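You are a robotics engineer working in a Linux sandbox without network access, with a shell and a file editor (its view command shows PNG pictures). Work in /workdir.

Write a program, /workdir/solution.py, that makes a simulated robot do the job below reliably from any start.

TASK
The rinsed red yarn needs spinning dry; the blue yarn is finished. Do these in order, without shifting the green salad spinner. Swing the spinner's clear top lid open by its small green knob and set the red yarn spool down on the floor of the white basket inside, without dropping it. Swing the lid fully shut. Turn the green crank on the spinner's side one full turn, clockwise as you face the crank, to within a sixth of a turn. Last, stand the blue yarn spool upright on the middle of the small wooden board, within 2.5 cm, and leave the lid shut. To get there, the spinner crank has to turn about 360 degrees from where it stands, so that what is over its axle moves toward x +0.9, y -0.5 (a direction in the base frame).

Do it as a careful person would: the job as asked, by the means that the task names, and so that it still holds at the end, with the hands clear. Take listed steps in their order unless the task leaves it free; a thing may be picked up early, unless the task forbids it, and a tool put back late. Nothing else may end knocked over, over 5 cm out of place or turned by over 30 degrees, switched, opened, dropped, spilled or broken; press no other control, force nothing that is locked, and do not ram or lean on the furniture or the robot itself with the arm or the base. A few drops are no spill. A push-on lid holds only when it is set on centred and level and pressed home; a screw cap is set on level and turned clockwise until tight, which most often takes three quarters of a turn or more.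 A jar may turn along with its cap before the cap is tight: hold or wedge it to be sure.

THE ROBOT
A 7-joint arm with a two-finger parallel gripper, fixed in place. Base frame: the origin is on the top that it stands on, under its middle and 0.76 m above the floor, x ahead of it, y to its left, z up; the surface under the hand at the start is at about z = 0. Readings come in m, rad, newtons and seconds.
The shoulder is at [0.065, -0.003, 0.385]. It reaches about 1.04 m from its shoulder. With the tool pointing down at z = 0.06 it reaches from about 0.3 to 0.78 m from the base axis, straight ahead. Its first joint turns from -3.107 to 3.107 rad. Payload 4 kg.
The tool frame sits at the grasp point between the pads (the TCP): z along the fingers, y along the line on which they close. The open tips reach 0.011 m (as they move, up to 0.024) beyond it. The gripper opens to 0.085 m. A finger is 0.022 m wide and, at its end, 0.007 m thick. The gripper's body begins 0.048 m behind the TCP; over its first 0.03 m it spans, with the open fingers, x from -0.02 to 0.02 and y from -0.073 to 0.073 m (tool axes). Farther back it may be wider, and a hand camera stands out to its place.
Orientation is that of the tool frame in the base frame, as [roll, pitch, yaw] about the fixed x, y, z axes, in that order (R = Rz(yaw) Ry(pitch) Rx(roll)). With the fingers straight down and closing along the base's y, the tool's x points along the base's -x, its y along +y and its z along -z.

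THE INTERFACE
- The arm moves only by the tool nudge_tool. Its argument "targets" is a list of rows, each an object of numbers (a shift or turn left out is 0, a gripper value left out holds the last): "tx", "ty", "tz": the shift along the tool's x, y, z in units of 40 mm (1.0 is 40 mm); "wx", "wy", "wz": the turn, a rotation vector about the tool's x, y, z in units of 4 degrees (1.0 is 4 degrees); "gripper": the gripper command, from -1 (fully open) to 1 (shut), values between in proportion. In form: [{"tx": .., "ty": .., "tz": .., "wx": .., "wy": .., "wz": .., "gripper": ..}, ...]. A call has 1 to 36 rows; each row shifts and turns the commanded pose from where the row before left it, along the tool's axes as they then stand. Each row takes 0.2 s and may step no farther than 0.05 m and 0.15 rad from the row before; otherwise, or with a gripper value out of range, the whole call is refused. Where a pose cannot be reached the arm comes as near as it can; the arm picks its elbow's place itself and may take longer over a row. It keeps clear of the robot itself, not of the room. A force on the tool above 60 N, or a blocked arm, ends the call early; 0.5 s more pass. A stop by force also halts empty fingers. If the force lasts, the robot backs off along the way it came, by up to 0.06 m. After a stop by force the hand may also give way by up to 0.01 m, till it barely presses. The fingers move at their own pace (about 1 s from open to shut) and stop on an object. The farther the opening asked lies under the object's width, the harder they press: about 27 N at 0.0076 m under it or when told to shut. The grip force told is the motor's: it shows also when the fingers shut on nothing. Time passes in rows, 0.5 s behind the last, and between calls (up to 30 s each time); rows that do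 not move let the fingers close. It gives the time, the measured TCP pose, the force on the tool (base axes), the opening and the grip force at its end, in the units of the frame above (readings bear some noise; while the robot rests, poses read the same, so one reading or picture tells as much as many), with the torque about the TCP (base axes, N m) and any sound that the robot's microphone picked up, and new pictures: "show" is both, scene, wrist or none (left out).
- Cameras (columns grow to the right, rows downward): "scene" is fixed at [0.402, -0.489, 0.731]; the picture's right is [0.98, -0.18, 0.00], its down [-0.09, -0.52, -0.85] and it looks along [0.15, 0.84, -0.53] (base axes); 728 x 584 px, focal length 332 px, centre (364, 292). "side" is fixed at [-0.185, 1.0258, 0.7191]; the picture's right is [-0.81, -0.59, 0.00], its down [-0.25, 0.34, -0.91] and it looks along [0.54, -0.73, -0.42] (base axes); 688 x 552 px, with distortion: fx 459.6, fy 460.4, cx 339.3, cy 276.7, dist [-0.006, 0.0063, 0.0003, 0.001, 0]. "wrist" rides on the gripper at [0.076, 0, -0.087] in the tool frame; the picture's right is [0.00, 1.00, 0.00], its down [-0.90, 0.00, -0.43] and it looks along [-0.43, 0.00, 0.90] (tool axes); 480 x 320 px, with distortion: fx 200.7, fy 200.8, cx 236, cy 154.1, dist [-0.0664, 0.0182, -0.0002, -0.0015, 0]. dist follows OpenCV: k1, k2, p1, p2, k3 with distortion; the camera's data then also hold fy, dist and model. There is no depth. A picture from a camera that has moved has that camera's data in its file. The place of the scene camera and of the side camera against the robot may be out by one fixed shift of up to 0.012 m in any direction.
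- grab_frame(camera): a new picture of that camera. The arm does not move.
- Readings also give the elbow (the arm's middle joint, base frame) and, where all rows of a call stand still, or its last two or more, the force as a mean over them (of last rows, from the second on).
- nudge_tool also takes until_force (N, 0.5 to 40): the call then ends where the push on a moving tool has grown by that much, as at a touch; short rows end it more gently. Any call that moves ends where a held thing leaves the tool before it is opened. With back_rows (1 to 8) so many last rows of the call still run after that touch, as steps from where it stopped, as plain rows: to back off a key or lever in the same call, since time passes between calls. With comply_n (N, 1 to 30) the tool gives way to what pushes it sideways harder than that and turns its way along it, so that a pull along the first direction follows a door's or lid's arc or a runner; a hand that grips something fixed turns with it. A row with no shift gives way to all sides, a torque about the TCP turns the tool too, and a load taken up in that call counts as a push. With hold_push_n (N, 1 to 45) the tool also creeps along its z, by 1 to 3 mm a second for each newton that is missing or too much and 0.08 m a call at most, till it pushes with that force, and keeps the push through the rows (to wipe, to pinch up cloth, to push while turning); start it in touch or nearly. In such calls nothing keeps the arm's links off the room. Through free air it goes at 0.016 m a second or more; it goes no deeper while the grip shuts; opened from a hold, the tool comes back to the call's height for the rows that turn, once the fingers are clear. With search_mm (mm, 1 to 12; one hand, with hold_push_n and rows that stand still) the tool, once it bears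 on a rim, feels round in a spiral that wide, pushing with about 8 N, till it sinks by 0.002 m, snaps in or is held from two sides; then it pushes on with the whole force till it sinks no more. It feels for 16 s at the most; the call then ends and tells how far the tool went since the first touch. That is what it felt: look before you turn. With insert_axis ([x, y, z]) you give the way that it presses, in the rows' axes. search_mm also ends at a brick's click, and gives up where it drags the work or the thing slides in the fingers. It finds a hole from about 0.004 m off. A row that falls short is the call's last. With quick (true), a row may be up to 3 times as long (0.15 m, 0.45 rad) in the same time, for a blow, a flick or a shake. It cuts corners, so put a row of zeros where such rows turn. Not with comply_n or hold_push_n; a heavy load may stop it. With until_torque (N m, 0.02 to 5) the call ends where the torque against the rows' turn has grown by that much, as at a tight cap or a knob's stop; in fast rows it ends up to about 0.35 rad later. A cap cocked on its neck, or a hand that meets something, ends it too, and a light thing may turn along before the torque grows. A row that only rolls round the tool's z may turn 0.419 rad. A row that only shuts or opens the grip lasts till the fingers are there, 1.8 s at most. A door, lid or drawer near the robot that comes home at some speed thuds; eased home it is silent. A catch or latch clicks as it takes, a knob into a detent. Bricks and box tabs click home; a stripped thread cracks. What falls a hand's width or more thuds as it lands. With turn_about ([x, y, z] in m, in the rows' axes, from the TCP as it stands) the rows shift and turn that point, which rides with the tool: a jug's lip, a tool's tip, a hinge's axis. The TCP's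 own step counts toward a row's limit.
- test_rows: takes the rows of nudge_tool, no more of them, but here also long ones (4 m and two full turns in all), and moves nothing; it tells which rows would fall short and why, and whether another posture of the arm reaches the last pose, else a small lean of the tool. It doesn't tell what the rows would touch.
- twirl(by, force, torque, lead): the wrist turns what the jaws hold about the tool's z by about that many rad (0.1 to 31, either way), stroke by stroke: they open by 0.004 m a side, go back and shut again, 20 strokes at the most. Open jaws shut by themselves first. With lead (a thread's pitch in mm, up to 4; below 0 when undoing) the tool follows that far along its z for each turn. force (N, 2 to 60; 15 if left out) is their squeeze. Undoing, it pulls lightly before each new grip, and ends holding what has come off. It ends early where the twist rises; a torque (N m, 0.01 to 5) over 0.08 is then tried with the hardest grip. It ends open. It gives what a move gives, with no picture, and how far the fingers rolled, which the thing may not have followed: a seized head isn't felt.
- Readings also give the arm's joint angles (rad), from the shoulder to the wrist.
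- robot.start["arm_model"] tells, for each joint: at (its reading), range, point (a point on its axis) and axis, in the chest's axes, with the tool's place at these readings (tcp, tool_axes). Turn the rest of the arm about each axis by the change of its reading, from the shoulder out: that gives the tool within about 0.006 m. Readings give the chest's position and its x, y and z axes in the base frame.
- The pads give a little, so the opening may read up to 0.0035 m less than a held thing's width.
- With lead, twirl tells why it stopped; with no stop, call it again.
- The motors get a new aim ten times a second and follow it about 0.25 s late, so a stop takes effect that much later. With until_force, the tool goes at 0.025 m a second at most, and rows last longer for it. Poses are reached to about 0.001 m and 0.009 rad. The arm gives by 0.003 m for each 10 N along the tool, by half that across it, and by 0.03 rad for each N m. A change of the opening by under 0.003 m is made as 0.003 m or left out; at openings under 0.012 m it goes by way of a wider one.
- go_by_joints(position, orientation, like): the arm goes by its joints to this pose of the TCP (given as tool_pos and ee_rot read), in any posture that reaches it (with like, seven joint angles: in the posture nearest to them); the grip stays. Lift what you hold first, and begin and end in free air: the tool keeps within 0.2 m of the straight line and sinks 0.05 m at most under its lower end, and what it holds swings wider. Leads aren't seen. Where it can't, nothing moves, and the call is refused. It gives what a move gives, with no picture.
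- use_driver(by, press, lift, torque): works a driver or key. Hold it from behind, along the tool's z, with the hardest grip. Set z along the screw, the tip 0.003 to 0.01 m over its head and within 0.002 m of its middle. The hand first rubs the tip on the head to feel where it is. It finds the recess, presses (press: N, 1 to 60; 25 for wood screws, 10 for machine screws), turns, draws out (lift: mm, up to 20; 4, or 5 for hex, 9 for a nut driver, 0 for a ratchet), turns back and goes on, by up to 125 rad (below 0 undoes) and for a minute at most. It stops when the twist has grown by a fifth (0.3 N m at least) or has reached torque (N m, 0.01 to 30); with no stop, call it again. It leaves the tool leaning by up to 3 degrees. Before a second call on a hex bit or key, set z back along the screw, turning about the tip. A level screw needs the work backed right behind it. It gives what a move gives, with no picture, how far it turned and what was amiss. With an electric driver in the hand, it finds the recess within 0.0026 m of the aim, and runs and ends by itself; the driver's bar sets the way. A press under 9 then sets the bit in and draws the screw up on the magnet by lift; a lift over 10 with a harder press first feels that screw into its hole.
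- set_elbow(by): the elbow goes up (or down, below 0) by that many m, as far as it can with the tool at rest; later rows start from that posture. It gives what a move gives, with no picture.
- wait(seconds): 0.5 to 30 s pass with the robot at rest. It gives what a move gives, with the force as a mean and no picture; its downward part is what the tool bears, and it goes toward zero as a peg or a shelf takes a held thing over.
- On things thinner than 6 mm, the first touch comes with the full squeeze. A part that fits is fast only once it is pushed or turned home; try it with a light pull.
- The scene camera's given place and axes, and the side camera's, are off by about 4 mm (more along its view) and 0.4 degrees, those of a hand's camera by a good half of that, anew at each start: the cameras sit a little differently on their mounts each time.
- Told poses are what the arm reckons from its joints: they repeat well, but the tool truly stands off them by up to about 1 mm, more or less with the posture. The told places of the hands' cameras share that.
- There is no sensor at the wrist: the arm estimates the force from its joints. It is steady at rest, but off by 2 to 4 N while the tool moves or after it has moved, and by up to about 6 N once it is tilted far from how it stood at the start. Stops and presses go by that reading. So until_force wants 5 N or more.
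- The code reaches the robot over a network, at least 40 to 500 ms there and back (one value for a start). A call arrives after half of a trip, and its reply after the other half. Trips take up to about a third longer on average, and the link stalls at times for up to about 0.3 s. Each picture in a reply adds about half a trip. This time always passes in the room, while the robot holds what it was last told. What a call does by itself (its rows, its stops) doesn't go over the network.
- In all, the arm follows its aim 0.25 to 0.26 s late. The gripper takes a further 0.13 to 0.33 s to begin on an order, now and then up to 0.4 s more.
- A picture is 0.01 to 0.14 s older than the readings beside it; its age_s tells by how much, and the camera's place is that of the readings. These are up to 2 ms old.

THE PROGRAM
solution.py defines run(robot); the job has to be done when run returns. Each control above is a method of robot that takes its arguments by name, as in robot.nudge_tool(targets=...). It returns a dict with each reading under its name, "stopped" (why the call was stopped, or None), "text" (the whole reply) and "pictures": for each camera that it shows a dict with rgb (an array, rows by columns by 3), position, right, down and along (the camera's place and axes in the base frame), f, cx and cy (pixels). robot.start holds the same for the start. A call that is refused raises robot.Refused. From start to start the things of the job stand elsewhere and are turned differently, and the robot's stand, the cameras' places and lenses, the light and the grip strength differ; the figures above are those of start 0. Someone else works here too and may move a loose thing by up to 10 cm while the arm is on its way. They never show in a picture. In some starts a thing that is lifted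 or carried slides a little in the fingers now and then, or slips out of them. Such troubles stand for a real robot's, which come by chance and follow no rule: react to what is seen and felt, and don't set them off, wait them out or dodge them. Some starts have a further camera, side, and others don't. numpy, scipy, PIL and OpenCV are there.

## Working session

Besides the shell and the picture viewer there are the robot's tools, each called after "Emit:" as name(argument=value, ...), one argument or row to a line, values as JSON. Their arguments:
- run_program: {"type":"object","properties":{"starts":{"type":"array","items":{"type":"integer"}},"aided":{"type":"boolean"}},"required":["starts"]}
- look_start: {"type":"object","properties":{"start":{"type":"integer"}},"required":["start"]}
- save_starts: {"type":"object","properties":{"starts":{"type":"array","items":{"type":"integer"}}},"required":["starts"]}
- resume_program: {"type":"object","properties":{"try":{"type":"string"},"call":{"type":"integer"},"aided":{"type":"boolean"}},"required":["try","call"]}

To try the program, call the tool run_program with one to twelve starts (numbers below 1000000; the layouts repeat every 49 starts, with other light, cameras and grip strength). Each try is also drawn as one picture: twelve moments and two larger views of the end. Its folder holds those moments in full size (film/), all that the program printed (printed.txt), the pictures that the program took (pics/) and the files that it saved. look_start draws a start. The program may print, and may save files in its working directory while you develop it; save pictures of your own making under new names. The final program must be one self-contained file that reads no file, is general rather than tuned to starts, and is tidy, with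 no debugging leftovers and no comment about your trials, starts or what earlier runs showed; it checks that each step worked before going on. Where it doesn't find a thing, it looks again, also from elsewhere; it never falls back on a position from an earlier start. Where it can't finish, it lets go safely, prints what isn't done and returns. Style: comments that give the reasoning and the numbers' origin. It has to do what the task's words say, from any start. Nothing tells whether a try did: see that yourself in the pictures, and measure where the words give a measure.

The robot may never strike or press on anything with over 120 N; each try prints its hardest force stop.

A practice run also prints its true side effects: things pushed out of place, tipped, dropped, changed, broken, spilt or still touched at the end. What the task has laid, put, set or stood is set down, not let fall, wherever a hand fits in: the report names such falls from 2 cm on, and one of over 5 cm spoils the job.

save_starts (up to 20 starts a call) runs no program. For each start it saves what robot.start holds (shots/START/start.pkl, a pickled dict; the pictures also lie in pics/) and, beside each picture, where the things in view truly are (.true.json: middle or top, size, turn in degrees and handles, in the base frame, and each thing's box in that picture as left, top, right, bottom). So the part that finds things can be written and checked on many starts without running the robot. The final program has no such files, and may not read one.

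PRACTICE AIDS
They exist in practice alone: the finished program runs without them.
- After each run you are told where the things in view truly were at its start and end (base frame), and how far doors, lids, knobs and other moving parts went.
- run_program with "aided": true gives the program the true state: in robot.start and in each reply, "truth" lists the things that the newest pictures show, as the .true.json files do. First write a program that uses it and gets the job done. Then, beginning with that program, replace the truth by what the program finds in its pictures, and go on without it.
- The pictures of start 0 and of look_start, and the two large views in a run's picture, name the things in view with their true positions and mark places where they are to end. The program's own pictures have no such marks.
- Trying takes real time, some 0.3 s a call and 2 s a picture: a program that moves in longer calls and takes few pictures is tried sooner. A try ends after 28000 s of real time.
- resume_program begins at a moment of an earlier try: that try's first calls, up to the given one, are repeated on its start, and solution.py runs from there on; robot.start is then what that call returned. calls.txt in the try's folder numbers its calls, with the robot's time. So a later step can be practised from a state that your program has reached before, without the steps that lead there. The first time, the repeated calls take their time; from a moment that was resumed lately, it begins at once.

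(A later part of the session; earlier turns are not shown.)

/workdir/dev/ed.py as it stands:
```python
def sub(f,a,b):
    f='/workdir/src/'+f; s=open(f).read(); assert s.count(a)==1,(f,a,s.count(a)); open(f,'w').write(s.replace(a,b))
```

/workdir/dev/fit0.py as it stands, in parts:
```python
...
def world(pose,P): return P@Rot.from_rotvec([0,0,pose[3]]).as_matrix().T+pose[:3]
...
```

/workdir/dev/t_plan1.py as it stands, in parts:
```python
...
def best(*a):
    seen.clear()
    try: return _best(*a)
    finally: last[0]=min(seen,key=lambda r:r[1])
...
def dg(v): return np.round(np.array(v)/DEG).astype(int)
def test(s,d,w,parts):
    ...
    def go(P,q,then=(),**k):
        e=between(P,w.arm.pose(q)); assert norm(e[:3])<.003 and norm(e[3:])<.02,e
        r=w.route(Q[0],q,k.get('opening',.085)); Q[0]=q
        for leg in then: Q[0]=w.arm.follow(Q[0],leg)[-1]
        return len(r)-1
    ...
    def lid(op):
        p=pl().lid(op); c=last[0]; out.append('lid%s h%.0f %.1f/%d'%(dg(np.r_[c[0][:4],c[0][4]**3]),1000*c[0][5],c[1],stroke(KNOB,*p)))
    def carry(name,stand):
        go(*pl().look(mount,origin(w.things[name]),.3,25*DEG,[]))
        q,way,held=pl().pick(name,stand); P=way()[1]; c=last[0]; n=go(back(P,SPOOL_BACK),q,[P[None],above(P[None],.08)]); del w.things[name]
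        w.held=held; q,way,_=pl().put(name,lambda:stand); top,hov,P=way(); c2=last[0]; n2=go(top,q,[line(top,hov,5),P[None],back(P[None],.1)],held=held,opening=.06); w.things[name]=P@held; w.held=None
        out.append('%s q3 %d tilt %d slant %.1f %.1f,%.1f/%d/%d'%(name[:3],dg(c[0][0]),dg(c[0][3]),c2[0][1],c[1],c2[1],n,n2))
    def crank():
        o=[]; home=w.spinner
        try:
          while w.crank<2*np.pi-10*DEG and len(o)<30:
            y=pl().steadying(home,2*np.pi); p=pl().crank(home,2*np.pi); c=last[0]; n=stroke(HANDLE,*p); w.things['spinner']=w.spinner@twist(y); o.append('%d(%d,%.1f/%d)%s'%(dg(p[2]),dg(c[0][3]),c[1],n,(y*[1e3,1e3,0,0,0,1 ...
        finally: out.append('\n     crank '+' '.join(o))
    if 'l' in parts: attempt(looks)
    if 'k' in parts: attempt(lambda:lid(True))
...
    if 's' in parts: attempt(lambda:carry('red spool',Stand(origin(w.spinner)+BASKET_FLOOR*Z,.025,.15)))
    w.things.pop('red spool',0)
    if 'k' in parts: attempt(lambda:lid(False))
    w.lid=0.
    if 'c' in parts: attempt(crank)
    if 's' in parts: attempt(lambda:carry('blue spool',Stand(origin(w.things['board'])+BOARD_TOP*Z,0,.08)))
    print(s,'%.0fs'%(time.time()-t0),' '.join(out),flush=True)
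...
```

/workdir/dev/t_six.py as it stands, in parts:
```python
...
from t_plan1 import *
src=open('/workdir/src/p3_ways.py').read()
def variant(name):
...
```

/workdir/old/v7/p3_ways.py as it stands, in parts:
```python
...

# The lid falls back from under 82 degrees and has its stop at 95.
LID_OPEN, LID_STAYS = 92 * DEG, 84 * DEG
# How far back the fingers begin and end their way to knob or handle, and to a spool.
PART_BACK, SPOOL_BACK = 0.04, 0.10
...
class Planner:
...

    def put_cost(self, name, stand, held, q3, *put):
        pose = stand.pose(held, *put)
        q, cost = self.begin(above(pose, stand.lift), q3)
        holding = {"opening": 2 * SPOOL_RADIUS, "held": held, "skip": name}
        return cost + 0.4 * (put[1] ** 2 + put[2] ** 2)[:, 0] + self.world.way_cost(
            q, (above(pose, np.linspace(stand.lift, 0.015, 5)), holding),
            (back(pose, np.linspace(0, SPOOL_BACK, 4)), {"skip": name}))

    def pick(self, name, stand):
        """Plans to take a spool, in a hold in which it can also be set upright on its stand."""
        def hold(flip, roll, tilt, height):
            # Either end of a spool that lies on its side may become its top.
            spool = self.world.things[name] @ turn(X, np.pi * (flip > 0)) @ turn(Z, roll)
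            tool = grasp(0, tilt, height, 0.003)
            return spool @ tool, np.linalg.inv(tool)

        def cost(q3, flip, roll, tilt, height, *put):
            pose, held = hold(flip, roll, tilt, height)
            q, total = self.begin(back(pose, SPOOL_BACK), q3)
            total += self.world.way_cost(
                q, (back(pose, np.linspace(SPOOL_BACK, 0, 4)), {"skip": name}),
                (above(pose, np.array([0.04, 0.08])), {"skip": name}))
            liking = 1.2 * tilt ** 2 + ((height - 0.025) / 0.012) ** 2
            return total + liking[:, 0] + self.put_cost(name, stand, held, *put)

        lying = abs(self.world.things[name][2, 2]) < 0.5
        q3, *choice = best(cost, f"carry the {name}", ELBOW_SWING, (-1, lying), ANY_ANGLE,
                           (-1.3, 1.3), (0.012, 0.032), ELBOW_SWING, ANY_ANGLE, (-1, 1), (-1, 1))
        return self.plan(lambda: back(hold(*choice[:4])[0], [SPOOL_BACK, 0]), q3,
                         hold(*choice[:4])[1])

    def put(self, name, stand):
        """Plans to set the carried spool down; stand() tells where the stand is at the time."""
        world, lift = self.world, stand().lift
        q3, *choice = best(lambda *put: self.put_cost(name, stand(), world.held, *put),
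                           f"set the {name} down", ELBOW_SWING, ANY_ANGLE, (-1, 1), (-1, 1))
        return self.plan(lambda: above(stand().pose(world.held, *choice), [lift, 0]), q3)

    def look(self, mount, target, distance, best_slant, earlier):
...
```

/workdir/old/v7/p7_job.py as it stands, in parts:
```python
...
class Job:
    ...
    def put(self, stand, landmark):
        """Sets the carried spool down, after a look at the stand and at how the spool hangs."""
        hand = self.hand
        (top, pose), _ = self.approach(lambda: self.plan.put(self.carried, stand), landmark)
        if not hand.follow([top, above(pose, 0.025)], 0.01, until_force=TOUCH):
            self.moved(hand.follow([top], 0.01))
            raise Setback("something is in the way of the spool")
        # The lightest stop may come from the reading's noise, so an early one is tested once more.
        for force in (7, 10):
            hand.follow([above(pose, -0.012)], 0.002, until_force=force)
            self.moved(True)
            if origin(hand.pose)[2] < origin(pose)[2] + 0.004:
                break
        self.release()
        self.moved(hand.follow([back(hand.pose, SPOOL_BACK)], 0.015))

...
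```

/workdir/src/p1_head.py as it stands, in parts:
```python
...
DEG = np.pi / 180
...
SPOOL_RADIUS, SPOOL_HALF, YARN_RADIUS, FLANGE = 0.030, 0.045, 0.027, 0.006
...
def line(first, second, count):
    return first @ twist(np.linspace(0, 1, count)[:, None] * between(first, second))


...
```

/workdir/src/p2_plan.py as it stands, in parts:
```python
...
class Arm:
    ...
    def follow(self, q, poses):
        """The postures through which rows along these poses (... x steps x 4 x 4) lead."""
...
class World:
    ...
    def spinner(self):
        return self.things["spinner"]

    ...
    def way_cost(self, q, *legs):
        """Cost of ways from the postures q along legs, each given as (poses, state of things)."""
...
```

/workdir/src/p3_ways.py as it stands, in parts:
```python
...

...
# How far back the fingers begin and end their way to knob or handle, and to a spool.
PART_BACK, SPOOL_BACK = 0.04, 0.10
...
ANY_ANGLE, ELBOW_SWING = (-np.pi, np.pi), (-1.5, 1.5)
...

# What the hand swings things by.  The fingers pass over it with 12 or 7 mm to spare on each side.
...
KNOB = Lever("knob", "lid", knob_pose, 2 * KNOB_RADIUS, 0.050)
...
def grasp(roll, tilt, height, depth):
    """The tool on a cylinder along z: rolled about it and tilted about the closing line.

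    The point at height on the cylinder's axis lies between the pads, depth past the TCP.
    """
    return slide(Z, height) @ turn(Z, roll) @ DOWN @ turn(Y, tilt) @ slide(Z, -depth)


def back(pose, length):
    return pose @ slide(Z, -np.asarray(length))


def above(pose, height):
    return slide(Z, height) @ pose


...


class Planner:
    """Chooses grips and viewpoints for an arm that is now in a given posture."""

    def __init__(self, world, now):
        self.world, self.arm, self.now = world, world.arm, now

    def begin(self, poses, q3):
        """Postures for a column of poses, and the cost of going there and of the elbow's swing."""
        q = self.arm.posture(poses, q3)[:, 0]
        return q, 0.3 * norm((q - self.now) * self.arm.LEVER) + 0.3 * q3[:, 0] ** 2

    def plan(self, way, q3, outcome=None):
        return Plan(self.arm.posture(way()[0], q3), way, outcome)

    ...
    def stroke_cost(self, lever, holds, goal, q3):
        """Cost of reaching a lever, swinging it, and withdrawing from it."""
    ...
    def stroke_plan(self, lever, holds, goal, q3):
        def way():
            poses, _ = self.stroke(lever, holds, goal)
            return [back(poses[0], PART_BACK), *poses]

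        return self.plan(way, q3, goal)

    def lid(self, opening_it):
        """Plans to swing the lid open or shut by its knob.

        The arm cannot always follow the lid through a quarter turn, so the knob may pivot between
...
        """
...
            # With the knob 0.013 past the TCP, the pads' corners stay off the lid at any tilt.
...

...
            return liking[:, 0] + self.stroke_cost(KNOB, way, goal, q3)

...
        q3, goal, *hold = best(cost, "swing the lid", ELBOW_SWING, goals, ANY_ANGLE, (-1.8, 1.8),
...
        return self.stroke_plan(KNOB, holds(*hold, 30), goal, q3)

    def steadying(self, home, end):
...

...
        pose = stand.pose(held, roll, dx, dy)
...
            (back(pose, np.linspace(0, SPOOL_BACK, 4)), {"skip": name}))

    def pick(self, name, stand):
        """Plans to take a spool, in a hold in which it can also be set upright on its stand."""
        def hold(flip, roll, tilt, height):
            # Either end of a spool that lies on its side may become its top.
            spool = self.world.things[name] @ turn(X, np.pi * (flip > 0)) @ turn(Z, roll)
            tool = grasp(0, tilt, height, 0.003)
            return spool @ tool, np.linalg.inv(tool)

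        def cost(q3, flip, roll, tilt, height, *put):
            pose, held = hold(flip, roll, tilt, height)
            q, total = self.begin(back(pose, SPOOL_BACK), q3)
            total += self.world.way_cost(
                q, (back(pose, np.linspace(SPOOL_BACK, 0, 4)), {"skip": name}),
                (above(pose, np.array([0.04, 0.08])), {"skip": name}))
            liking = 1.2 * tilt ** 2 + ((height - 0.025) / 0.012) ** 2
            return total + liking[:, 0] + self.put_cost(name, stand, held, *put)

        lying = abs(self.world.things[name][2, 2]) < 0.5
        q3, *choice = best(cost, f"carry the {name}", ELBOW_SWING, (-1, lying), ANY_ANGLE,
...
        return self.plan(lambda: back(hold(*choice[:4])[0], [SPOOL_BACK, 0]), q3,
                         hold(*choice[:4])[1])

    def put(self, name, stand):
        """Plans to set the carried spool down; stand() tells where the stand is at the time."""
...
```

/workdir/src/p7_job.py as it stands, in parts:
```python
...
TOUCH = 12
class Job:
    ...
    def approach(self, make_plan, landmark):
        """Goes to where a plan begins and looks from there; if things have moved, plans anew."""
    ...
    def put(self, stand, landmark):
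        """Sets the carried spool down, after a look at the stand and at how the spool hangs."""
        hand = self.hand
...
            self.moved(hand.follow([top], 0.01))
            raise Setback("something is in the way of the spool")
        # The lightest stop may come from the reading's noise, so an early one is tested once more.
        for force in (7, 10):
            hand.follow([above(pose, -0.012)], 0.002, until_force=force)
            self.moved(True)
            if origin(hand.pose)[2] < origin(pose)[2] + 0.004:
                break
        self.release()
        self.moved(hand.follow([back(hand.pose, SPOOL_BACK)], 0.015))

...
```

```bash
cd /workdir/dev && python - <<'E'
from ed import sub
f='p3_ways.py'
sub(f,'''# The lid falls back from under 82 degrees and has its stop at 95.
LID_OPEN, LID_STAYS = 92 * DEG, 84 * DEG
''','''# The lid falls back from under 81 degrees, and has its stop at 95.
LID_STAYS, LID_GOALS = 80 * DEG, (84 * DEG, 92 * DEG)
''')
sub(f,'''        The arm cannot always follow the lid through a quarter turn, so the knob may pivot between
        the pads; that loads the spinner and is kept small.
        """
        def holds(roll, first, last, height, count):
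            # With the knob 0.013 past the TCP, the pads' corners stay off the lid at any tilt.
            return grasp(roll, first + (last - first) * np.linspace(0, 1, count), height, 0.013)

        def cost(q3, goal, roll, first, last, height):
            liking = (abs(last - first) + 0.2 * (first ** 2 + last ** 2)
                      + ((height + 0.006) / 0.003) ** 2 + ((goals[1] - goal) / 0.05) ** 2)
            way = holds(roll, first, last, height, 8)
            return liking[:, 0] + self.stroke_cost(KNOB, way, goal, q3)

        goals = (LID_STAYS + 2 * DEG, LID_OPEN) if opening_it else (0, 0)
        q3, goal, *hold = best(cost, "swing the lid", ELBOW_SWING, goals, ANY_ANGLE, (-1.8, 1.8),
                               (-1.8, 1.8), (-0.006, 0))
        return self.stroke_plan(KNOB, holds(*hold, 30), goal, q3)
''','''        The arm cannot always follow the lid through a quarter turn, so the knob may pivot between
        the pads; that loads the spinner and is kept small.  Where the lid opens away from the
        robot, the fingers have to come over its edge, and then take the knob nearer to its end.
        """
        def holds(roll, tilt, pivot, height, count):
            # Cubed, most samples pivot little.  The pivot is nil with the lid open.
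            share = np.linspace(opening_it, not opening_it, count)
            # With the knob 0.013 past the TCP, the pads' corners stay off the lid at any tilt.
            return grasp(roll, tilt + pivot ** 3 * share, height, 0.013)

        def cost(q3, goal, roll, tilt, pivot, height):
            # The pads' contact has its middle 0.006 down the knob; pivoting about any other point
            # would drag the spinner.
            raised = (height + 0.006) / 0.006
            liking = (abs(pivot ** 3) * (1 + 2 * raised) + raised + 10 * (goals[1] - goal)
                      + 0.2 * (tilt ** 2 + (tilt + pivot ** 3) ** 2))
            way = holds(roll, tilt, pivot, height, 8)
            return liking[:, 0] + self.stroke_cost(KNOB, way, goal, q3)

        goals = LID_GOALS if opening_it else (0, 0)
        q3, goal, *hold = best(cost, "swing the lid", ELBOW_SWING, goals, ANY_ANGLE, (-1.8, 1.8),
                               (-1.2, 1.2), (-0.006, 0.004))
        return self.stroke_plan(KNOB, holds(*hold, 30), goal, q3)
''')
sub(f,'''def best_placeholder''','') if 0 else None
sub(f,'''class Planner:
''','''def descent(pose, lift, slant, count):
    """The way down to just over a pose; slanting along the fingers, it needs less reach."""
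    heights = np.linspace(lift, HOVER, count)
    aside = slant * (heights - HOVER)
    return above(back(pose, aside), heights + aside * pose[..., 2, 2])


class Planner:
''')
sub(f,'''PART_BACK, SPOOL_BACK = 0.04, 0.10
''','''PART_BACK, SPOOL_BACK = 0.04, 0.10
HOVER = 0.025                   # from this height a spool is lowered gently, straight down
''')
sub(f,'''    def put_cost(self, name, stand, held, q3, *put):
        pose = stand.pose(held, *put)
        q, cost = self.begin(above(pose, stand.lift), q3)
        holding = {"opening": 2 * SPOOL_RADIUS, "held": held, "skip": name}
        return cost + 0.4 * (put[1] ** 2 + put[2] ** 2)[:, 0] + self.world.way_cost(
            q, (above(pose, np.linspace(stand.lift, 0.015, 5)), holding),
            (back(pose, np.linspace(0, SPOOL_BACK, 4)), {"skip": name}))
''','''    def put_cost(self, name, stand, held, q3, slant, roll, dx, dy):
        pose = stand.pose(held, roll, dx, dy)
        way = descent(pose, stand.lift, slant, 6)
        q, cost = self.begin(way[:, :1], q3)
        return cost + 0.4 * (dx ** 2 + dy ** 2 + slant ** 2)[:, 0] + self.world.way_cost(
            q, (way, {"opening": 2 * SPOOL_RADIUS, "held": held, "skip": name}),
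            (back(pose, np.linspace(0, SPOOL_BACK, 4)), {"skip": name}))
''')
sub(f,'''                           (-1.3, 1.3), (0.012, 0.032), ELBOW_SWING, ANY_ANGLE, (-1, 1), (-1, 1))''',
'''                           (-1.3, 1.3), (0.012, 0.032), *PUT_CHOICES)''')
sub(f,'''        world, lift = self.world, stand().lift
        q3, *choice = best(lambda *put: self.put_cost(name, stand(), world.held, *put),
                           f"set the {name} down", ELBOW_SWING, ANY_ANGLE, (-1, 1), (-1, 1))
        return self.plan(lambda: above(stand().pose(world.held, *choice), [lift, 0]), q3)
''','''        def way():
            pose = stand().pose(self.world.held, *choice)
            return [*descent(pose, stand().lift, slant, 2), pose]

        q3, slant, *choice = best(lambda *put: self.put_cost(name, stand(), self.world.held, *put),
                                  f"set the {name} down", *PUT_CHOICES)
        return self.plan(way, q3)
''')
sub(f,'''ANY_ANGLE, ELBOW_SWING = (-np.pi, np.pi), (-1.5, 1.5)
''','''ANY_ANGLE, ELBOW_SWING = (-np.pi, np.pi), (-1.5, 1.5)
# What is free in setting a spool down: elbow, slant, roll, and the share of the leeway in x and y.
PUT_CHOICES = ELBOW_SWING, (0, 1), ANY_ANGLE, (-1, 1), (-1, 1)
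''')
f='p7_job.py'
sub(f,'''        (top, pose), _ = self.approach(lambda: self.plan.put(self.carried, stand), landmark)
        if not hand.follow([top, above(pose, 0.025)], 0.01, until_force=TOUCH):''','''        (top, hover, pose), _ = self.approach(lambda: self.plan.put(self.carried, stand), landmark)
        if not hand.follow([top, hover], 0.01, until_force=TOUCH):''')
E
python - <<'E'
s=open('/workdir/dev/t_plan1.py').read()
s=s.replace("""P=way()[1]; n2=go(above(P,stand.lift),q,[above(P,np.linspace(stand.lift,0,5)),back(P[None],.1)]""","""top,hov,P=way(); c2=last[0]; n2=go(top,q,[line(top,hov,5),P[None],back(P[None],.1)]""")
s=s.replace("""'%s q3 %d tilt %d %.1f/%d/%d'%(name[:3],dg(c[0][0]),dg(c[0][3]),c[1],n,n2)""","""'%s q3 %d tilt %d slant %.1f %.1f,%.1f/%d/%d'%(name[:3],dg(c[0][0]),dg(c[0][3]),c2[0][1],c[1],c2[1],n,n2)""")
s=s.replace("""'lid%s %.1f/%d'%(dg(c[0][:5]),c[1],""","""'lid%s h%.0f %.1f/%d'%(dg(np.r_[c[0][:4],c[0][4]**3]),1000*c[0][5],c[1],""")
s=s.replace("w.lid=max(w.lid,86*DEG)","w.lid=max(w.lid,84*DEG)")
open('/workdir/dev/t_plan1.py','w').write(s)
E
(python t_plan1.py ks 38 44 45 38 44 45 0 1 > /tmp/a.txt 2>&1 &  python t_plan1.py ks 38 44 45 6 8 40 9 31  > /tmp/b.txt 2>&1; wait; cat /tmp/a.txt /tmp/b.txt)
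```

```text
38 26s lid[  -9   84 -122   99  -54] h4 11.1/3 red q3 40 tilt 36 slant 0.1 3.2,1.2/2/3 lid[  29    0 -154   96  -14] h4 7.7/3 blu q3 28 tilt 24 slant 0.1 0.9,0.2/1/1
44 27s lid[ -49   84 -177   93  -36] h4 15.0/4 red q3 -13 tilt 20 slant 0.8 2.9,1.7/1/2 lid[   0    0 -177   94  -52] h4 13.8/3 blu q3 9 tilt 53 slant 0.4 3.3,1.3/1/2
45 25s lid[-32  92  38  66  -2] h-0 4.8/3 !!!! the arm has no room to carry the red spool [ 0.226 -0.07  -2.527  0.677  0.032 -0.219  0.498 -2.694  0.612  0.453] 176 lid[-23   0  36  66  -2] h-2 4.3/2 blu q3 -12 tilt 44 slant 0.1 2.8,1.1/1/1
38 23s lid[ -21   84 -120   99  -54] h4 11.0/3 red q3 19 tilt 36 slant 0.2 3.3,1.2/2/3 lid[  26    0 -157   95  -20] h4 7.8/4 blu q3 9 tilt 22 slant 0.1 0.7,0.2/1/2
44 36s lid[  10   85 -177   94  -54] h4 19.4/3 red q3 -30 tilt 24 slant 0.3 2.6,1.4/1/2 !!!! the arm has no room to swing the lid [-0.318  0.    -3.115  1.62  -0.734  0.002] 183 blu q3 -21 tilt 53 slant 0.4 3.3,1.2/1/2
45 26s lid[13 91 33 67 -1] h-0 4.9/2 !!!! the arm has no room to carry the red spool [ 0.661 -0.51  -2.583  0.666  0.032 -1.165  0.06  -2.111  0.311  0.668] 175 lid[-29   0  -6  81 -10] h-6 4.4/1 blu q3 -13 tilt -47 slant 0.2 3.0,1.1/1/1
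0 7s lid[-22  92  -5  74 -29] h-5 3.6/2 red q3 -13 tilt 3 slant 0.0 0.5,0.2/1/2 lid[ -28    0 -174  -80   24] h-4 3.5/3 blu q3 -1 tilt -10 slant 0.0 0.4,0.2/1/1
1 7s lid[-12  92  85   0   0] h-5 1.3/3 red q3 -23 tilt -6 slant 0.0 0.7,0.3/2/2 lid[-20   0 -33   0   0] h-6 1.5/4 blu q3 27 tilt 14 slant 0.0 0.6,0.3/1/2
38 25s lid[  -9   84 -122   99  -54] h4 11.1/3 red q3 40 tilt 36 slant 0.1 3.2,1.2/2/3 lid[  29    0 -154   96  -14] h4 7.7/3 blu q3 28 tilt 24 slant 0.1 0.9,0.2/1/1
44 27s lid[ -49   84 -177   93  -36] h4 15.0/4 red q3 -13 tilt 20 slant 0.8 2.9,1.7/1/2 lid[   0    0 -177   94  -52] h4 13.8/3 blu q3 9 tilt 53 slant 0.4 3.3,1.3/1/2
45 26s lid[-32  92  38  66  -2] h-0 4.8/3 !!!! the arm has no room to carry the red spool [ 0.226 -0.07  -2.527  0.677  0.032 -0.219  0.498 -2.694  0.612  0.453] 176 lid[-23   0  36  66  -2] h-2 4.3/2 blu q3 -12 tilt 44 slant 0.1 2.8,1.1/1/1
6 22s lid[  8  92 135  51  -2] h-5 3.9/4 red q3 24 tilt 22 slant 0.4 2.9,1.4/1/2 lid[ 12   0 143  52  -1] h-4 3.4/3 blu q3 15 tilt 37 slant 0.1 2.9,1.1/1/1
8 6s lid[-10  91  28  63  -1] h-2 3.5/2 red q3 27 tilt 26 slant 0.4 3.4,1.5/1/3 lid[-3  0 25 63  0] h-3 3.4/3 blu q3 -14 tilt 30 slant 0.0 2.3,1.0/1/1
40 20s lid[-45  92  53  18   0] h-5 3.2/3 red q3 -36 tilt 23 slant 0.0 3.5,2.0/1/2 lid[-38   0  61  18   0] h-5 3.2/4 blu q3 -20 tilt 23 slant 0.0 2.1,1.0/1/1
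9 9s lid[  8  91   2 -80   5] h-4 4.0/3 red q3 15 tilt 12 slant 0.0 0.8,0.3/1/2 lid[ 11   0   2 -81   5] h-3 3.7/4 blu q3 -23 tilt -18 slant 0.0 0.7,0.2/1/2
31 12s lid[-64  84 -18  88  -7] h-1 6.1/3 red q3 -15 tilt 6 slant 0.0 0.5,0.3/1/2 lid[-46   0 -30  88  -5] h0 4.3/4 blu q3 -4 tilt 24 slant 0.1 0.6,0.2/1/1
```

```bash
cd /workdir; ls; ls src dev old; wc -l src/*.py; cat build.sh; cat src/p1_head.py
```

```text
__pycache__
build.sh
common.py
dev
mont.py
old
pics
runs
shots
solution.py
src
start0
tab.py
dev:
aided1.py
base0.py
crop.py
dims.npy
e1.py
e2.py
e3.py
e4.py
ed.py
fit0.py
fit1.py
inject.py
lib.py
mkinject.py
overlay.py
overlay2.py
par.sh
probe1.py
probe2.py
probe3.py
probe_start
replay.py
spy.py
sum.py
sum_reach.py
survey_only.py
t_46.py
t_46b.py
t_cal.py
t_col.py
t_diag.py
t_far.py
t_find.py
t_gap.py
t_hand.py
t_link.py
t_loose.py
t_mast.py
t_null.py
t_plan0.py
t_plan1.py
t_plate.py
t_prof.py
t_reach.py
t_replay.py
t_seq.py
t_seq2.py
t_six.py
t_static.py
t_tab.py
t_view.py
t_why.py

old:
p1_head.py
p2_plan.py
p6_v3.py
src_v2
v1
v5
v6
v7

src:
p1_head.py
p2_plan.py
p3_ways.py
p4_hand.py
p5_eyes.py
p6_find.py
p7_job.py
  184 src/p1_head.py
  321 src/p2_plan.py
  238 src/p3_ways.py
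   69 src/p4_hand.py
  143 src/p5_eyes.py
  194 src/p6_find.py
  301 src/p7_job.py
 1450 total
#!/bin/bash
cd /workdir; python - "$1" <<'P'
import glob,sys
parts=[open(f).read().strip('\n') for f in sorted(glob.glob('src/p*.py'))]
if sys.argv[1]=='spy': parts.append(open('dev/spy.py').read().strip('\n'))
open('solution.py','w').write('\n\n\n'.join(parts)+'\n')
P
python -m py_compile solution.py && wc -l solution.py
"""Salad spinner job: open the lid, load the red spool, shut, crank once, shelve the blue spool.

The things are found by fitting their known shapes to outlines in the pictures.  The spinner
slides under a push of 2 to 4 N, which is less than the arm can feel, so every motion is planned
against a model of the arm and of the table, and each step is checked before the next begins.
Lengths are in m, angles in rad, and poses are 4 x 4 matrices (or arrays of them).
"""
import contextlib
import itertools
from collections import namedtuple

import cv2
import numpy as np
from scipy.ndimage import map_coordinates
from scipy.optimize import least_squares
from scipy.sparse.csgraph import dijkstra
from scipy.spatial.transform import Rotation

X, Y, Z = np.eye(3)
DEG = np.pi / 180
RANDOM = np.random.default_rng(0)       # shared, so that a search that is repeated tries new ways

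# The spinner in its own frame: origin on the table under its axis, x towards the crank, y towards
# the hinge.  All sizes of things are those of their outlines in the pictures.
WALL_RADIUS, RIM_HEIGHT, LID_TOP = 0.128, 0.243, 0.250
BASKET_RADIUS, BASKET_FLOOR = 0.098, 0.119
HINGE = np.array([0.0, 0.1355, 0.244])
KNOB_END, KNOB_RADIUS, KNOB_LENGTH = np.array([0.0, -0.0895, 0.274]), 0.013, 0.024
AXLE = np.array([0.0, 0.0, 0.094])
HANDLE_END, HANDLE_RADIUS, HANDLE_LENGTH = np.array([0.217, 0.0, 0.029]), 0.011, 0.062
SPOOL_RADIUS, SPOOL_HALF, YARN_RADIUS, FLANGE = 0.030, 0.045, 0.027, 0.006
BOARD_HALF, BOARD_TOP = (0.090, 0.055), 0.012
FULL_OPENING = 0.085


class Setback(Exception):
    """An attempt at a step has failed; the message says how."""


class NoRoom(Setback):
    """No way has been found for the arm; it has not moved."""


def need(condition, otherwise):
    if not condition:
        raise Setback(otherwise)


# ----------------------------------------------------------------------------------- geometry

def norm(v):
    return np.sqrt(np.einsum("...i,...i", v, v))


def shift(vector):
    pose = np.zeros(np.shape(vector)[:-1] + (4, 4)) + np.eye(4)
    pose[..., :3, 3] = vector
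    return pose


def slide(axis, length):
    return shift(np.multiply.outer(length, axis))


def cross_matrix(axis):
    return np.pad(np.cross(np.eye(3), axis), (0, 1))


def turn(axis, angle):
    cross, angle = cross_matrix(axis), np.asarray(angle, float)[..., None, None]
    return np.eye(4) + np.sin(angle) * cross + (1 - np.cos(angle)) * (cross @ cross)


# Fingers straight down, closing along y, camera towards -x.
DOWN = turn(Y, np.pi)


def twist(six):
    """The pose given by a shift and a rotation vector."""
    pose = shift(six[..., :3])
    pose[..., :3, :3] = Rotation.from_rotvec(six[..., 3:]).as_matrix()
    return pose


def between(first, second):
    """The shift and rotation vector that lead from one pose to another, in the first's axes."""
    step = np.linalg.inv(first) @ second
    return np.concatenate([origin(step), Rotation.from_matrix(step[..., :3, :3]).as_rotvec()], -1)


def near(first, second, length, angle):
    miss = between(first, second)
    return norm(miss[:3]) < length and norm(miss[3:]) < angle


def line(first, second, count):
    return first @ twist(np.linspace(0, 1, count)[:, None] * between(first, second))


def tool_pose(reply):
    return twist(np.r_[reply["tool_pos"], Rotation.from_euler("xyz", reply["ee_rot"]).as_rotvec()])


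def camera_pose(picture):
    pose = shift(picture["position"])
    pose[:3, :3] = np.transpose([picture[axis] for axis in ("right", "down", "along")])
    return pose


def origin(pose):
    return pose[..., :3, 3]


def place(pose, points):
    return points @ np.swapaxes(pose[..., :3, :3], -1, -2) + origin(pose)[..., None, :]


def local(pose, points):
    return (points - origin(pose)[..., None, :]) @ pose[..., :3, :3]


def swing(pivot, angle):
    """Lid and crank both turn about the spinner's -x: the lid opens, the crank goes clockwise."""
    return shift(pivot) @ turn(-X, angle) @ shift(-pivot)


def knob_pose(angle):
    """Knob and handle have their origin at their free end, and z out along their axis."""
    return swing(HINGE, angle) @ shift(KNOB_END)


def handle_pose(angle):
    return swing(AXLE, angle) @ shift(HANDLE_END) @ turn(Y, 90 * DEG)


def ring(radius, z, count=24):
    angle = np.linspace(0, 2 * np.pi, count, endpoint=False)
    return np.stack([radius * np.cos(angle), radius * np.sin(angle), np.full(count, z)], 1)


def cylinder(radius, bottom, top):
    return np.vstack([ring(radius, bottom), ring(radius, top)])


def box(xs, ys, zs):
    return np.array(list(itertools.product(xs, ys, zs)), float)


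def outside(*excess):
    """Signed distance from a box or cylinder, given how far a point exceeds each of its bounds."""
    deepest = np.maximum.reduce(excess)
    return np.where(deepest < 0, deepest, np.sqrt(sum(np.maximum(e, 0) ** 2 for e in excess)))


def past(value, low, high):
    return abs(value - (low + high) / 2) - (high - low) / 2


def from_box(p, *spans):
    return outside(*(past(p[..., i], *span) for i, span in enumerate(spans)))


def from_cylinder(p, radius, bottom, top):
    return outside(norm(p[..., :2]) - radius, past(p[..., 2], bottom, top))


def search(cost, low, high, count=1500, widest=np.inf):
    """The parameters within bounds with the least cost, and that cost.

    It tries count random samples, then ever closer ones round the best so far, starting within
    a tenth of each range or of widest.
    """
    low, high = np.array(low, float), np.array(high, float)
    samples = RANDOM.uniform(low, high, (count, len(low)))
    kept, costs = np.empty((0, len(low))), np.empty(0)
    for spread, keep in ((0.1, 60), (0.06, 40), (0.04, 20), (0.02, 10), (0.01, 5), (0, 1)):
        batches = np.array_split(samples, 1 + len(samples) // 1000)
        costs = np.concatenate([costs] + [cost(*batch.T[..., None]) for batch in batches])
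        kept = np.vstack([kept, samples])
        order = costs.argsort()[:keep]
        kept, costs = kept[order], costs[order]
        samples = RANDOM.normal(RANDOM.choice(kept, min(count // 6, 1500)),
                                spread * np.minimum(high - low, widest)).clip(low, high)
    return kept[0], costs[0]
```

```bash
cd /workdir; cat src/p2*.py
```

```text
# ------------------------------------------------------------------- model of the arm and table

def finger_tip(opening):
    """How far the tips reach past the TCP: they swing on links 0.0575 long as they close."""
    return 0.011 + np.sqrt(0.0575 ** 2 - (0.037 - (FULL_OPENING - opening) / 2) ** 2) - 0.044


def hand_spheres(opening):
    """Spheres (x, y, z, radius) in the tool frame that cover the hand, as the pictures show it."""
    face, tip = opening / 2, finger_tip(opening)
    inner, outer = np.array([face + 0.007, tip - 0.044]), np.array([face + 0.026, tip - 0.051])
    root, knuckle = np.array([0.013, -0.078]), np.array([0.060, -0.080])
    # The inner link is 0.039 wide and tapers towards the pad; the outer ones are 0.027 wide.
    links = ((0.009, *inner), (0.011, *(inner + root) / 2),
             (0.005, *outer), (0.006, *(outer + knuckle) / 2), (0.006, *knuckle))
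    finger = np.array([(x, face + 0.0065, tip - back, 0.0065) for back in (0.006, 0.018, 0.031)
                       for x in (-0.005, 0.005)]
                      + [(side * x, y, z, 0.009) for x, y, z in links for side in (-1, 1)])
    body = ([(0, y, -0.068, 0.020) for y in (-0.01, 0.01)]                      # palm
            + [(0, y, -0.090, 0.021) for y in (-0.025, 0.025)]
            + [(x, 0, -0.115, 0.015) for x in (-0.025, 0.025)]
            + [(0, 0, z, 0.043) for z in (-0.14, -0.175, -0.21)]                # wrist
            + [(-0.046, 0, z, 0.019) for z in (-0.096, -0.118)]                 # box on the back
            + [(0.085, 0, -0.104, 0.025), (0.052, 0, -0.122, 0.012)]            # camera, stalk
            + [(0.070, y, -0.163, 0.023) for y in (-0.028, 0, 0.028)])          # sensor housing
    return np.vstack([finger, finger * [1, -1, 1, 1], body])


class Arm:
    """The arm's kinematics, and how its controller shares a motion among the seven joints."""

    # The limits lie inside the real ones, and keep off the stretched elbow and the straight wrist,
    # where joints race.
    LOW = np.array([-2.6, -1.2, -2.4, 0.17, -2.85, 0.15, -2.92])
    HIGH = np.array([2.6, 2.1, 2.4, 2.48, 2.85, 2.0, 2.92])
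    # At each bending joint the two links lie side by side.  Spheres that cover them, as the
    # pictures show: the joint, mm on along the arm, mm aside along the joint's axis, the radius.
    LINKS = np.array([
        (1, -1, 35, 55), (1, 0, -35, 55), (1, 50, -38, 48), (1, 100, -25, 48), (1, 155, -8, 50),
        (1, 210, 0, 50), (3, -155, -8, 50), (3, -100, -25, 48), (3, -50, -38, 48), (3, -1, -35, 55),
        (3, 0, 35, 55), (3, 55, 38, 44), (3, 105, 25, 42), (3, 155, 8, 42), (3, 205, 0, 42),
        (5, -55, -12, 42), (5, -1, -20, 45), (5, 0, 20, 45), (5, 55, 12, 42)])
    LEVER = np.array([0.7, 0.7, 0.3, 0.5, 0.25, 0.35, 0.12])       # m that the hand goes per rad

    def __init__(self, start):
        model = start["arm_model"]
        self.at, self.tool = np.array(model["at"]), tool_pose(start)
        self.stops = np.transpose(model["range"])
        self.points = np.array(model["point"]) + start["chest position"]
        self.axes = np.array(model["axis"]) / norm(model["axis"])[:, None]
        crosses = [cross_matrix(axis) for axis in self.axes]
        self.twists = shift(self.points) @ crosses @ shift(-self.points)
        self.shoulder = np.array([*self.points[0, :2], self.points[1, 2]])
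        self.lengths = norm(np.diff([*self.points[1::2], origin(self.tool)], axis=0))
        joint, (along, aside, self.radii) = self.LINKS[:, 0], self.LINKS[:, 1:].T / 1000
        self.link = joint - (along < 0)
        # The rolling joints' axes lie along the links, and point back to the base.
        self.centres = (self.points[joint] + aside[:, None] * self.axes[joint]
                        - along[:, None] * self.axes[np.where(along < 0, joint - 1, joint + 1)])

    def moves(self, q):
        """How each link has moved from where it was at the start."""
        angle, twists = (q - self.at)[..., None, None], self.twists
        moves = np.eye(4) + np.sin(angle) * twists + (1 - np.cos(angle)) * (twists @ twists)
        for joint in range(1, 7):
            moves[..., joint, :, :] = moves[..., joint - 1, :, :] @ moves[..., joint, :, :]
        return moves

    def pose(self, q):
        return self.moves(q)[..., 6, :, :] @ self.tool

    def spheres(self, q, opening):
        """Spheres (x, y, z, radius) that cover the links and the hand."""
        moves, hand = self.moves(q), hand_spheres(opening)
        links = place(moves[..., self.link, :, :], self.centres[:, None])[..., 0, :]
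        points = np.concatenate([links, place(moves[..., 6, :, :] @ self.tool, hand[:, :3])], -2)
        radii = np.r_[self.radii, hand[:, 3]]
        return np.concatenate([points, radii[:, None] + 0 * points[..., :1]], -1)

    def from_mount(self, points):
        """Distances from the robot's fixed parts, placed from the shoulder as the pictures show."""
        p = points - self.shoulder
        return {"plate": from_box(p, (-0.15, 0.06), (-0.135, 0.215), (-0.307, -0.285)),
                "mast": np.minimum(from_cylinder(p - [-0.11, 0.165, 0], 0.025, -0.3, 0.5),
                                   from_box(p, (-0.11, -0.02), (0.105, 0.225), (0.44, 0.535))),
                "column": from_cylinder(p, 0.07, -0.4, 0.07)}

    def step(self, q, goal):
        """Like the controller, goes towards the goal by the least motion of the joints."""
        moves = self.moves(q)
        tool = moves[..., 6, :, :] @ self.tool
        axes = (moves[..., :3, :3] @ self.axes[..., None])[..., 0]
        arms = origin(tool)[..., None, :] - place(moves, self.points[:, None])[..., 0, :]
        rates = np.concatenate([np.cross(axes, arms), axes], -1)
        askew = np.cross(tool[..., :3, :3], goal[..., :3, :3], axis=-2).sum(-1) / 2
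        miss = np.concatenate([origin(goal) - origin(tool), askew], -1)
        damped = np.swapaxes(rates, -1, -2) @ rates + 1e-5 * np.eye(6)
        return q + np.clip((rates @ np.linalg.solve(damped, miss[..., None]))[..., 0], -0.6, 0.6)

    def follow(self, q, poses):
        """The postures through which rows along these poses (... x steps x 4 x 4) lead."""
        way = []
        for goal in np.moveaxis(poses, -3, 0):
            q = self.step(self.step(q, goal), goal)
            # Out of reach, the elbow's angle goes on below zero, so that the search can find back.
            way.append(q - np.eye(7)[3] * self.overreach(goal)[..., None])
        return np.stack(way, -2)

    def wrist(self, pose):
        return origin(pose) - self.lengths[2] * pose[..., :3, 2] - self.shoulder

    def overreach(self, pose):
        return (norm(self.wrist(pose)) > self.lengths[:2].sum()) * 4 * norm(self.wrist(pose))

    def posture(self, pose, q3):
        """Joint angles for tool poses, with the elbow swung aside by joint 3.

        The closed form leaves out the links' small sideways offsets; follow makes up for them.
        """
        (upper, fore, _), wrist = self.lengths, self.wrist(pose)
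        stretch = (norm(wrist) ** 2 - upper ** 2 - fore ** 2) / (2 * upper * fore)
        q4 = np.arccos(np.clip(stretch, -1, np.cos(self.LOW[3])))
        out, radius = fore * np.sin(q4), norm(wrist[..., :2])
        aside = np.arcsin(np.clip(out * np.sin(q3) / radius, -1, 1))
        q1 = np.arctan2(wrist[..., 1], wrist[..., 0]) + aside
        q2 = (np.arctan2(radius * np.cos(aside), wrist[..., 2])
              - np.arctan2(out * np.cos(q3), upper + fore * np.cos(q4)))
        rest = turn(Y, -q4) @ turn(Z, q3) @ turn(Y, -q2) @ turn(Z, -q1) @ pose
        q5 = -np.arctan2(rest[..., 1, 2], rest[..., 0, 2])
        q6 = np.arccos(np.clip(rest[..., 2, 2], -1, 1))
        q7 = np.arctan2(rest[..., 2, 1], rest[..., 2, 0])
        q = np.stack([q1, q2, q3 + 0 * q1, q4, q5, q6, q7], -1)
        return self.follow(q, pose[..., None, :, :])[..., 0, :]


BLOCKED = 100.0
UPRIGHT = np.array([0, 0, 0, 0.3, 0, 0.3, 0])       # just short of straight at elbow and wrist


def tightness(room):
    """Sums what it costs to have this much room: ever more as it runs out, and then BLOCKED."""
    return np.where(room > 0, -np.log1p(-0.998 / np.exp(abs(room))), BLOCKED * (1 - room)).sum(-1)


def best(cost, what, *bounds):
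    """The cheapest free way; where a search finds only a tight one or none, it tries harder."""
    found = []
    for count, enough in ((1500, 4), (7500, 8), (40000, BLOCKED)):
        found.append(search(cost, *zip(*bounds), count))
        choice, total = min(found, key=lambda result: result[1])
        if total < enough:
            return choice
    raise NoRoom(f"the arm has no room to {what}")


class World:
    """What is known to stand on the table, and what it costs the arm to come near it."""

    def __init__(self, arm):
        self.arm = arm
        self.things = {}            # poses of "spinner", "red spool", "blue spool" and "board"
        self.lid = self.crank = 0.0
        self.held = None            # the pose in the hand of a spool that is being carried

    @property
    def spinner(self):
        return self.things["spinner"]

    @property
    def table(self):
        return origin(self.spinner)[2]

    def layout(self):
        """Points that mark where the things are, the lid included."""
        marks = {name: origin(pose) for name, pose in self.things.items()}
        return {**marks, "lid": origin(self.spinner @ knob_pose(self.lid))}

    def differs(self, layout):
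        """Whether anything has moved by more than the pictures' noise could explain."""
        return any(norm(point - layout.get(name, np.inf)) > 0.015
                   for name, point in self.layout().items())

    def resting(self, name, x, y, yaw, lying):
        """Poses of a thing at rest at these places; a spool may be in the basket or on a board."""
        points = np.stack([x, y, self.table + 0 * x], -1)
        if "spool" in name:
            on_board = self.distances(points + 0.005 * Z, self.lid, self.crank).get("board", 1) < 0
            in_basket = norm(points - origin(self.spinner)) < BASKET_RADIUS
            points[..., 2] += (np.where(in_basket, BASKET_FLOOR, BOARD_TOP * on_board)
                               + np.where(lying, SPOOL_RADIUS, SPOOL_HALF))
        return shift(points) @ turn(Z, yaw) @ turn(Y, lying * 90 * DEG)

    def settled(self, name, pose):
        """The pose at rest that is nearest to the given one."""
        lying = abs(pose[2:3, 2]) < 0.7
        heading = pose[:, 2 if lying[0] else 0]
        return self.resting(name, *pose[:2, 3:], np.arctan2(heading[1], heading[0]), lying)[0]

    def distances(self, points, lid, crank):
        """Signed distances of points (N x M x 3) from each thing and each part of the spinner."""
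        found = {}
        for name, pose in self.things.items():
            p = local(pose, points)
            if name == "board":
                found[name] = from_box(p, *((-h, h) for h in BOARD_HALF), (0, BOARD_TOP))
            elif name != "spinner":
                found[name] = from_cylinder(p, SPOOL_RADIUS, -SPOOL_HALF, SPOOL_HALF)
            else:
                on_lid, on_handle = local(swing(HINGE, lid), p), local(handle_pose(crank), p)
                found.update(
                    table=p[..., 2],
                    bowl=np.maximum(from_cylinder(p, WALL_RADIUS, 0, RIM_HEIGHT),
                                    -from_cylinder(p, BASKET_RADIUS, BASKET_FLOOR, 1)),
                    mat=from_box(p, (-0.135, 0.135), (-0.135, 0.135), (0, 0.012)),
                    hinge=from_box(p, (-0.03, 0.03), (0.12, 0.141), (0.2, LID_TOP)),
                    gear=from_box(p, (0.11, 0.141), (-0.025, 0.025), (0.072, 0.114)),
                    lid=from_cylinder(on_lid, WALL_RADIUS, RIM_HEIGHT, LID_TOP),
                    knob=from_cylinder(on_lid - KNOB_END, KNOB_RADIUS, -KNOB_LENGTH, 0),
                    crank=from_box(on_handle, (-0.077, 0.01), (-0.012, 0.012), (-0.077, -0.063)),
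                    handle=from_cylinder(on_handle, HANDLE_RADIUS, -HANDLE_LENGTH, 0))
        return found

    def gaps(self, q, lid, crank, held, opening=FULL_OPENING, skip=None):
        """The room that each thing leaves to the links, and to the hand with what it holds."""
        spheres = self.arm.spheres(q, opening)
        if held is not None:
            rims = np.vstack([ring(SPOOL_RADIUS - 0.006, z, 8) for z in (-0.039, 0, 0.039)])
            rims = np.insert(place(self.arm.pose(q) @ held, rims), 3, 0.007, -1)
            spheres = np.concatenate([spheres, rims], 1)
        points, radii, links = spheres[..., :3], spheres[0, :, 3], len(Arm.LINKS)
        found = {**self.distances(points, lid, crank), **self.arm.from_mount(points)}
        found.pop(skip, None)
        found["column"][:, :links] = 1          # the links grow out of it
        room = np.stack(list(found.values()), 1) - radii
        return room[..., :links].min(-1), room[..., links:].min(-1)

    def cost(self, q, berth=0.007, limits=(Arm.LOW, Arm.HIGH), lid=None, crank=None, held=None,
             **state):
        """Cost of postures (ways x steps x 7); it rises within berth of things and near limits."""
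        cost = tightness(np.minimum(q - limits[0], limits[1] - q) / 0.1)
        # Only ways within the limits are worth the test for collisions; the others rank behind.
        good = np.broadcast_to((cost < BLOCKED).all(-1, keepdims=True), cost.shape)
        if good.any():
            lid = np.broadcast_to(self.lid if lid is None else lid, cost.shape)[good]
            crank = np.broadcast_to(self.crank if crank is None else crank, cost.shape)[good]
            if held is not None:
                held = np.broadcast_to(held, cost.shape + (4, 4))[good]
            links, hand = self.gaps(q[good], lid, crank, held, **state)
            # The real elbow may be 0.02 from the model's, so the links keep farther off.
            cost[good] += tightness(hand / berth) + 3 * tightness(links / (berth + 0.007))
        return np.where(good, cost, cost + 5 * BLOCKED)

    def way_cost(self, q, *legs):
        """Cost of ways from the postures q along legs, each given as (poses, state of things)."""
        total = 0
        for poses, state in legs:
            way = self.arm.follow(q, poses)
            cost, q = self.cost(way, **state), way[:, -1]
            flips = (abs(np.diff(way, axis=1)) > 0.9).any((1, 2))
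            total += (cost.max(1) + cost.mean(1)) / 2 + BLOCKED * (flips | (cost.max(1) > BLOCKED))
        return total

    def roadmap(self, start, goal, opening):
        """Postures from one to another, with straight legs between that give things a wide berth.

        They are picked among random ones.  Only the legs that lie on the shortest way so far are
        tested, until that way consists of tested legs alone.
        """
        def cost(q):
            return self.cost(q[:, None], 0.03, held=self.held, opening=opening)

        # The arm may have come to rest in touch with something, and has to be let out of that.
        limit, lever = BLOCKED + cost(start[None]).max(), self.arm.LEVER
        for count in (100, 300, 600):
            along = np.clip(RANDOM.uniform(-0.5, 1.5, (count, 1)), 0, 1)
            nodes = RANDOM.normal(start + along * (goal - start),
                                  RANDOM.uniform(0.02, 0.25, (count, 1)) / lever.clip(0.4))
            nodes = np.vstack([start, goal, nodes[cost(nodes)[:, 0].argsort()[:count // 3]]])
            lengths, nearness = norm((nodes[:, None] - nodes) * lever), cost(nodes).clip(0, 3)
            weights, tested = (lengths + 0.05) * (1 + nearness + nearness.T), set()
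            while True:
                total, before = dijkstra(weights, indices=1, return_predecessors=True)
                if np.isinf(total[0]):
                    break
                path = [0]
                while path[-1] != 1:
                    path.append(before[path[-1]])
                untested = set(zip(path, path[1:])) - tested
                if not untested:
                    return nodes[path]
                for i, j in untested:
                    leg = cost(np.linspace(nodes[i], nodes[j], 3 + int(lengths[i, j] / 0.015)))
                    factor = 1 + 3 * leg.mean() if leg.max() < limit else np.inf
                    weights[i, j] = weights[j, i] = (lengths[i, j] + 0.05) * factor
                    tested.update([(i, j), (j, i)])
        raise NoRoom("there is no free way for the arm")

    def unfolding(self, start, opening):
        """Postures that lead the arm clear of what is near, then upright, then round to the front.

        Upright, the wrist can be bent over to its other side, and the arm passes above the mast.
        """
        def corners(*offsets):
            clear = start + np.pad(np.hstack(offsets), ((0, 0), (0, 3)))
            upright = np.where(np.arange(7) % 2, UPRIGHT, clear)
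            return np.stack([start + 0 * clear, clear, upright, UPRIGHT + 0 * clear], 1)

        def cost(*offsets):
            # The first few steps are left out, as the arm may begin in touch with something.
            q = corners(*offsets)
            way = np.concatenate([np.linspace(q[:, i], q[:, i + 1], 12, axis=1) for i in range(3)], 1)
            return self.cost(way[:, 3:], 0.03, self.arm.stops, held=self.held, opening=opening).max(1)

        return corners(*best(cost, "stand upright", *[(-0.5, 0.5)] * 4)[:, None, None])[0]

    def route(self, start, goal, opening):
        """Postures from one to another; a twisted or hemmed-in arm goes by way of standing up."""
        if np.all((start > Arm.LOW - 0.15) & (start < Arm.HIGH + 0.15)):
            with contextlib.suppress(NoRoom):
                return self.roadmap(start, goal, opening)
        return np.vstack([self.unfolding(start, opening)[:-1], self.roadmap(UPRIGHT, goal, opening)])
```

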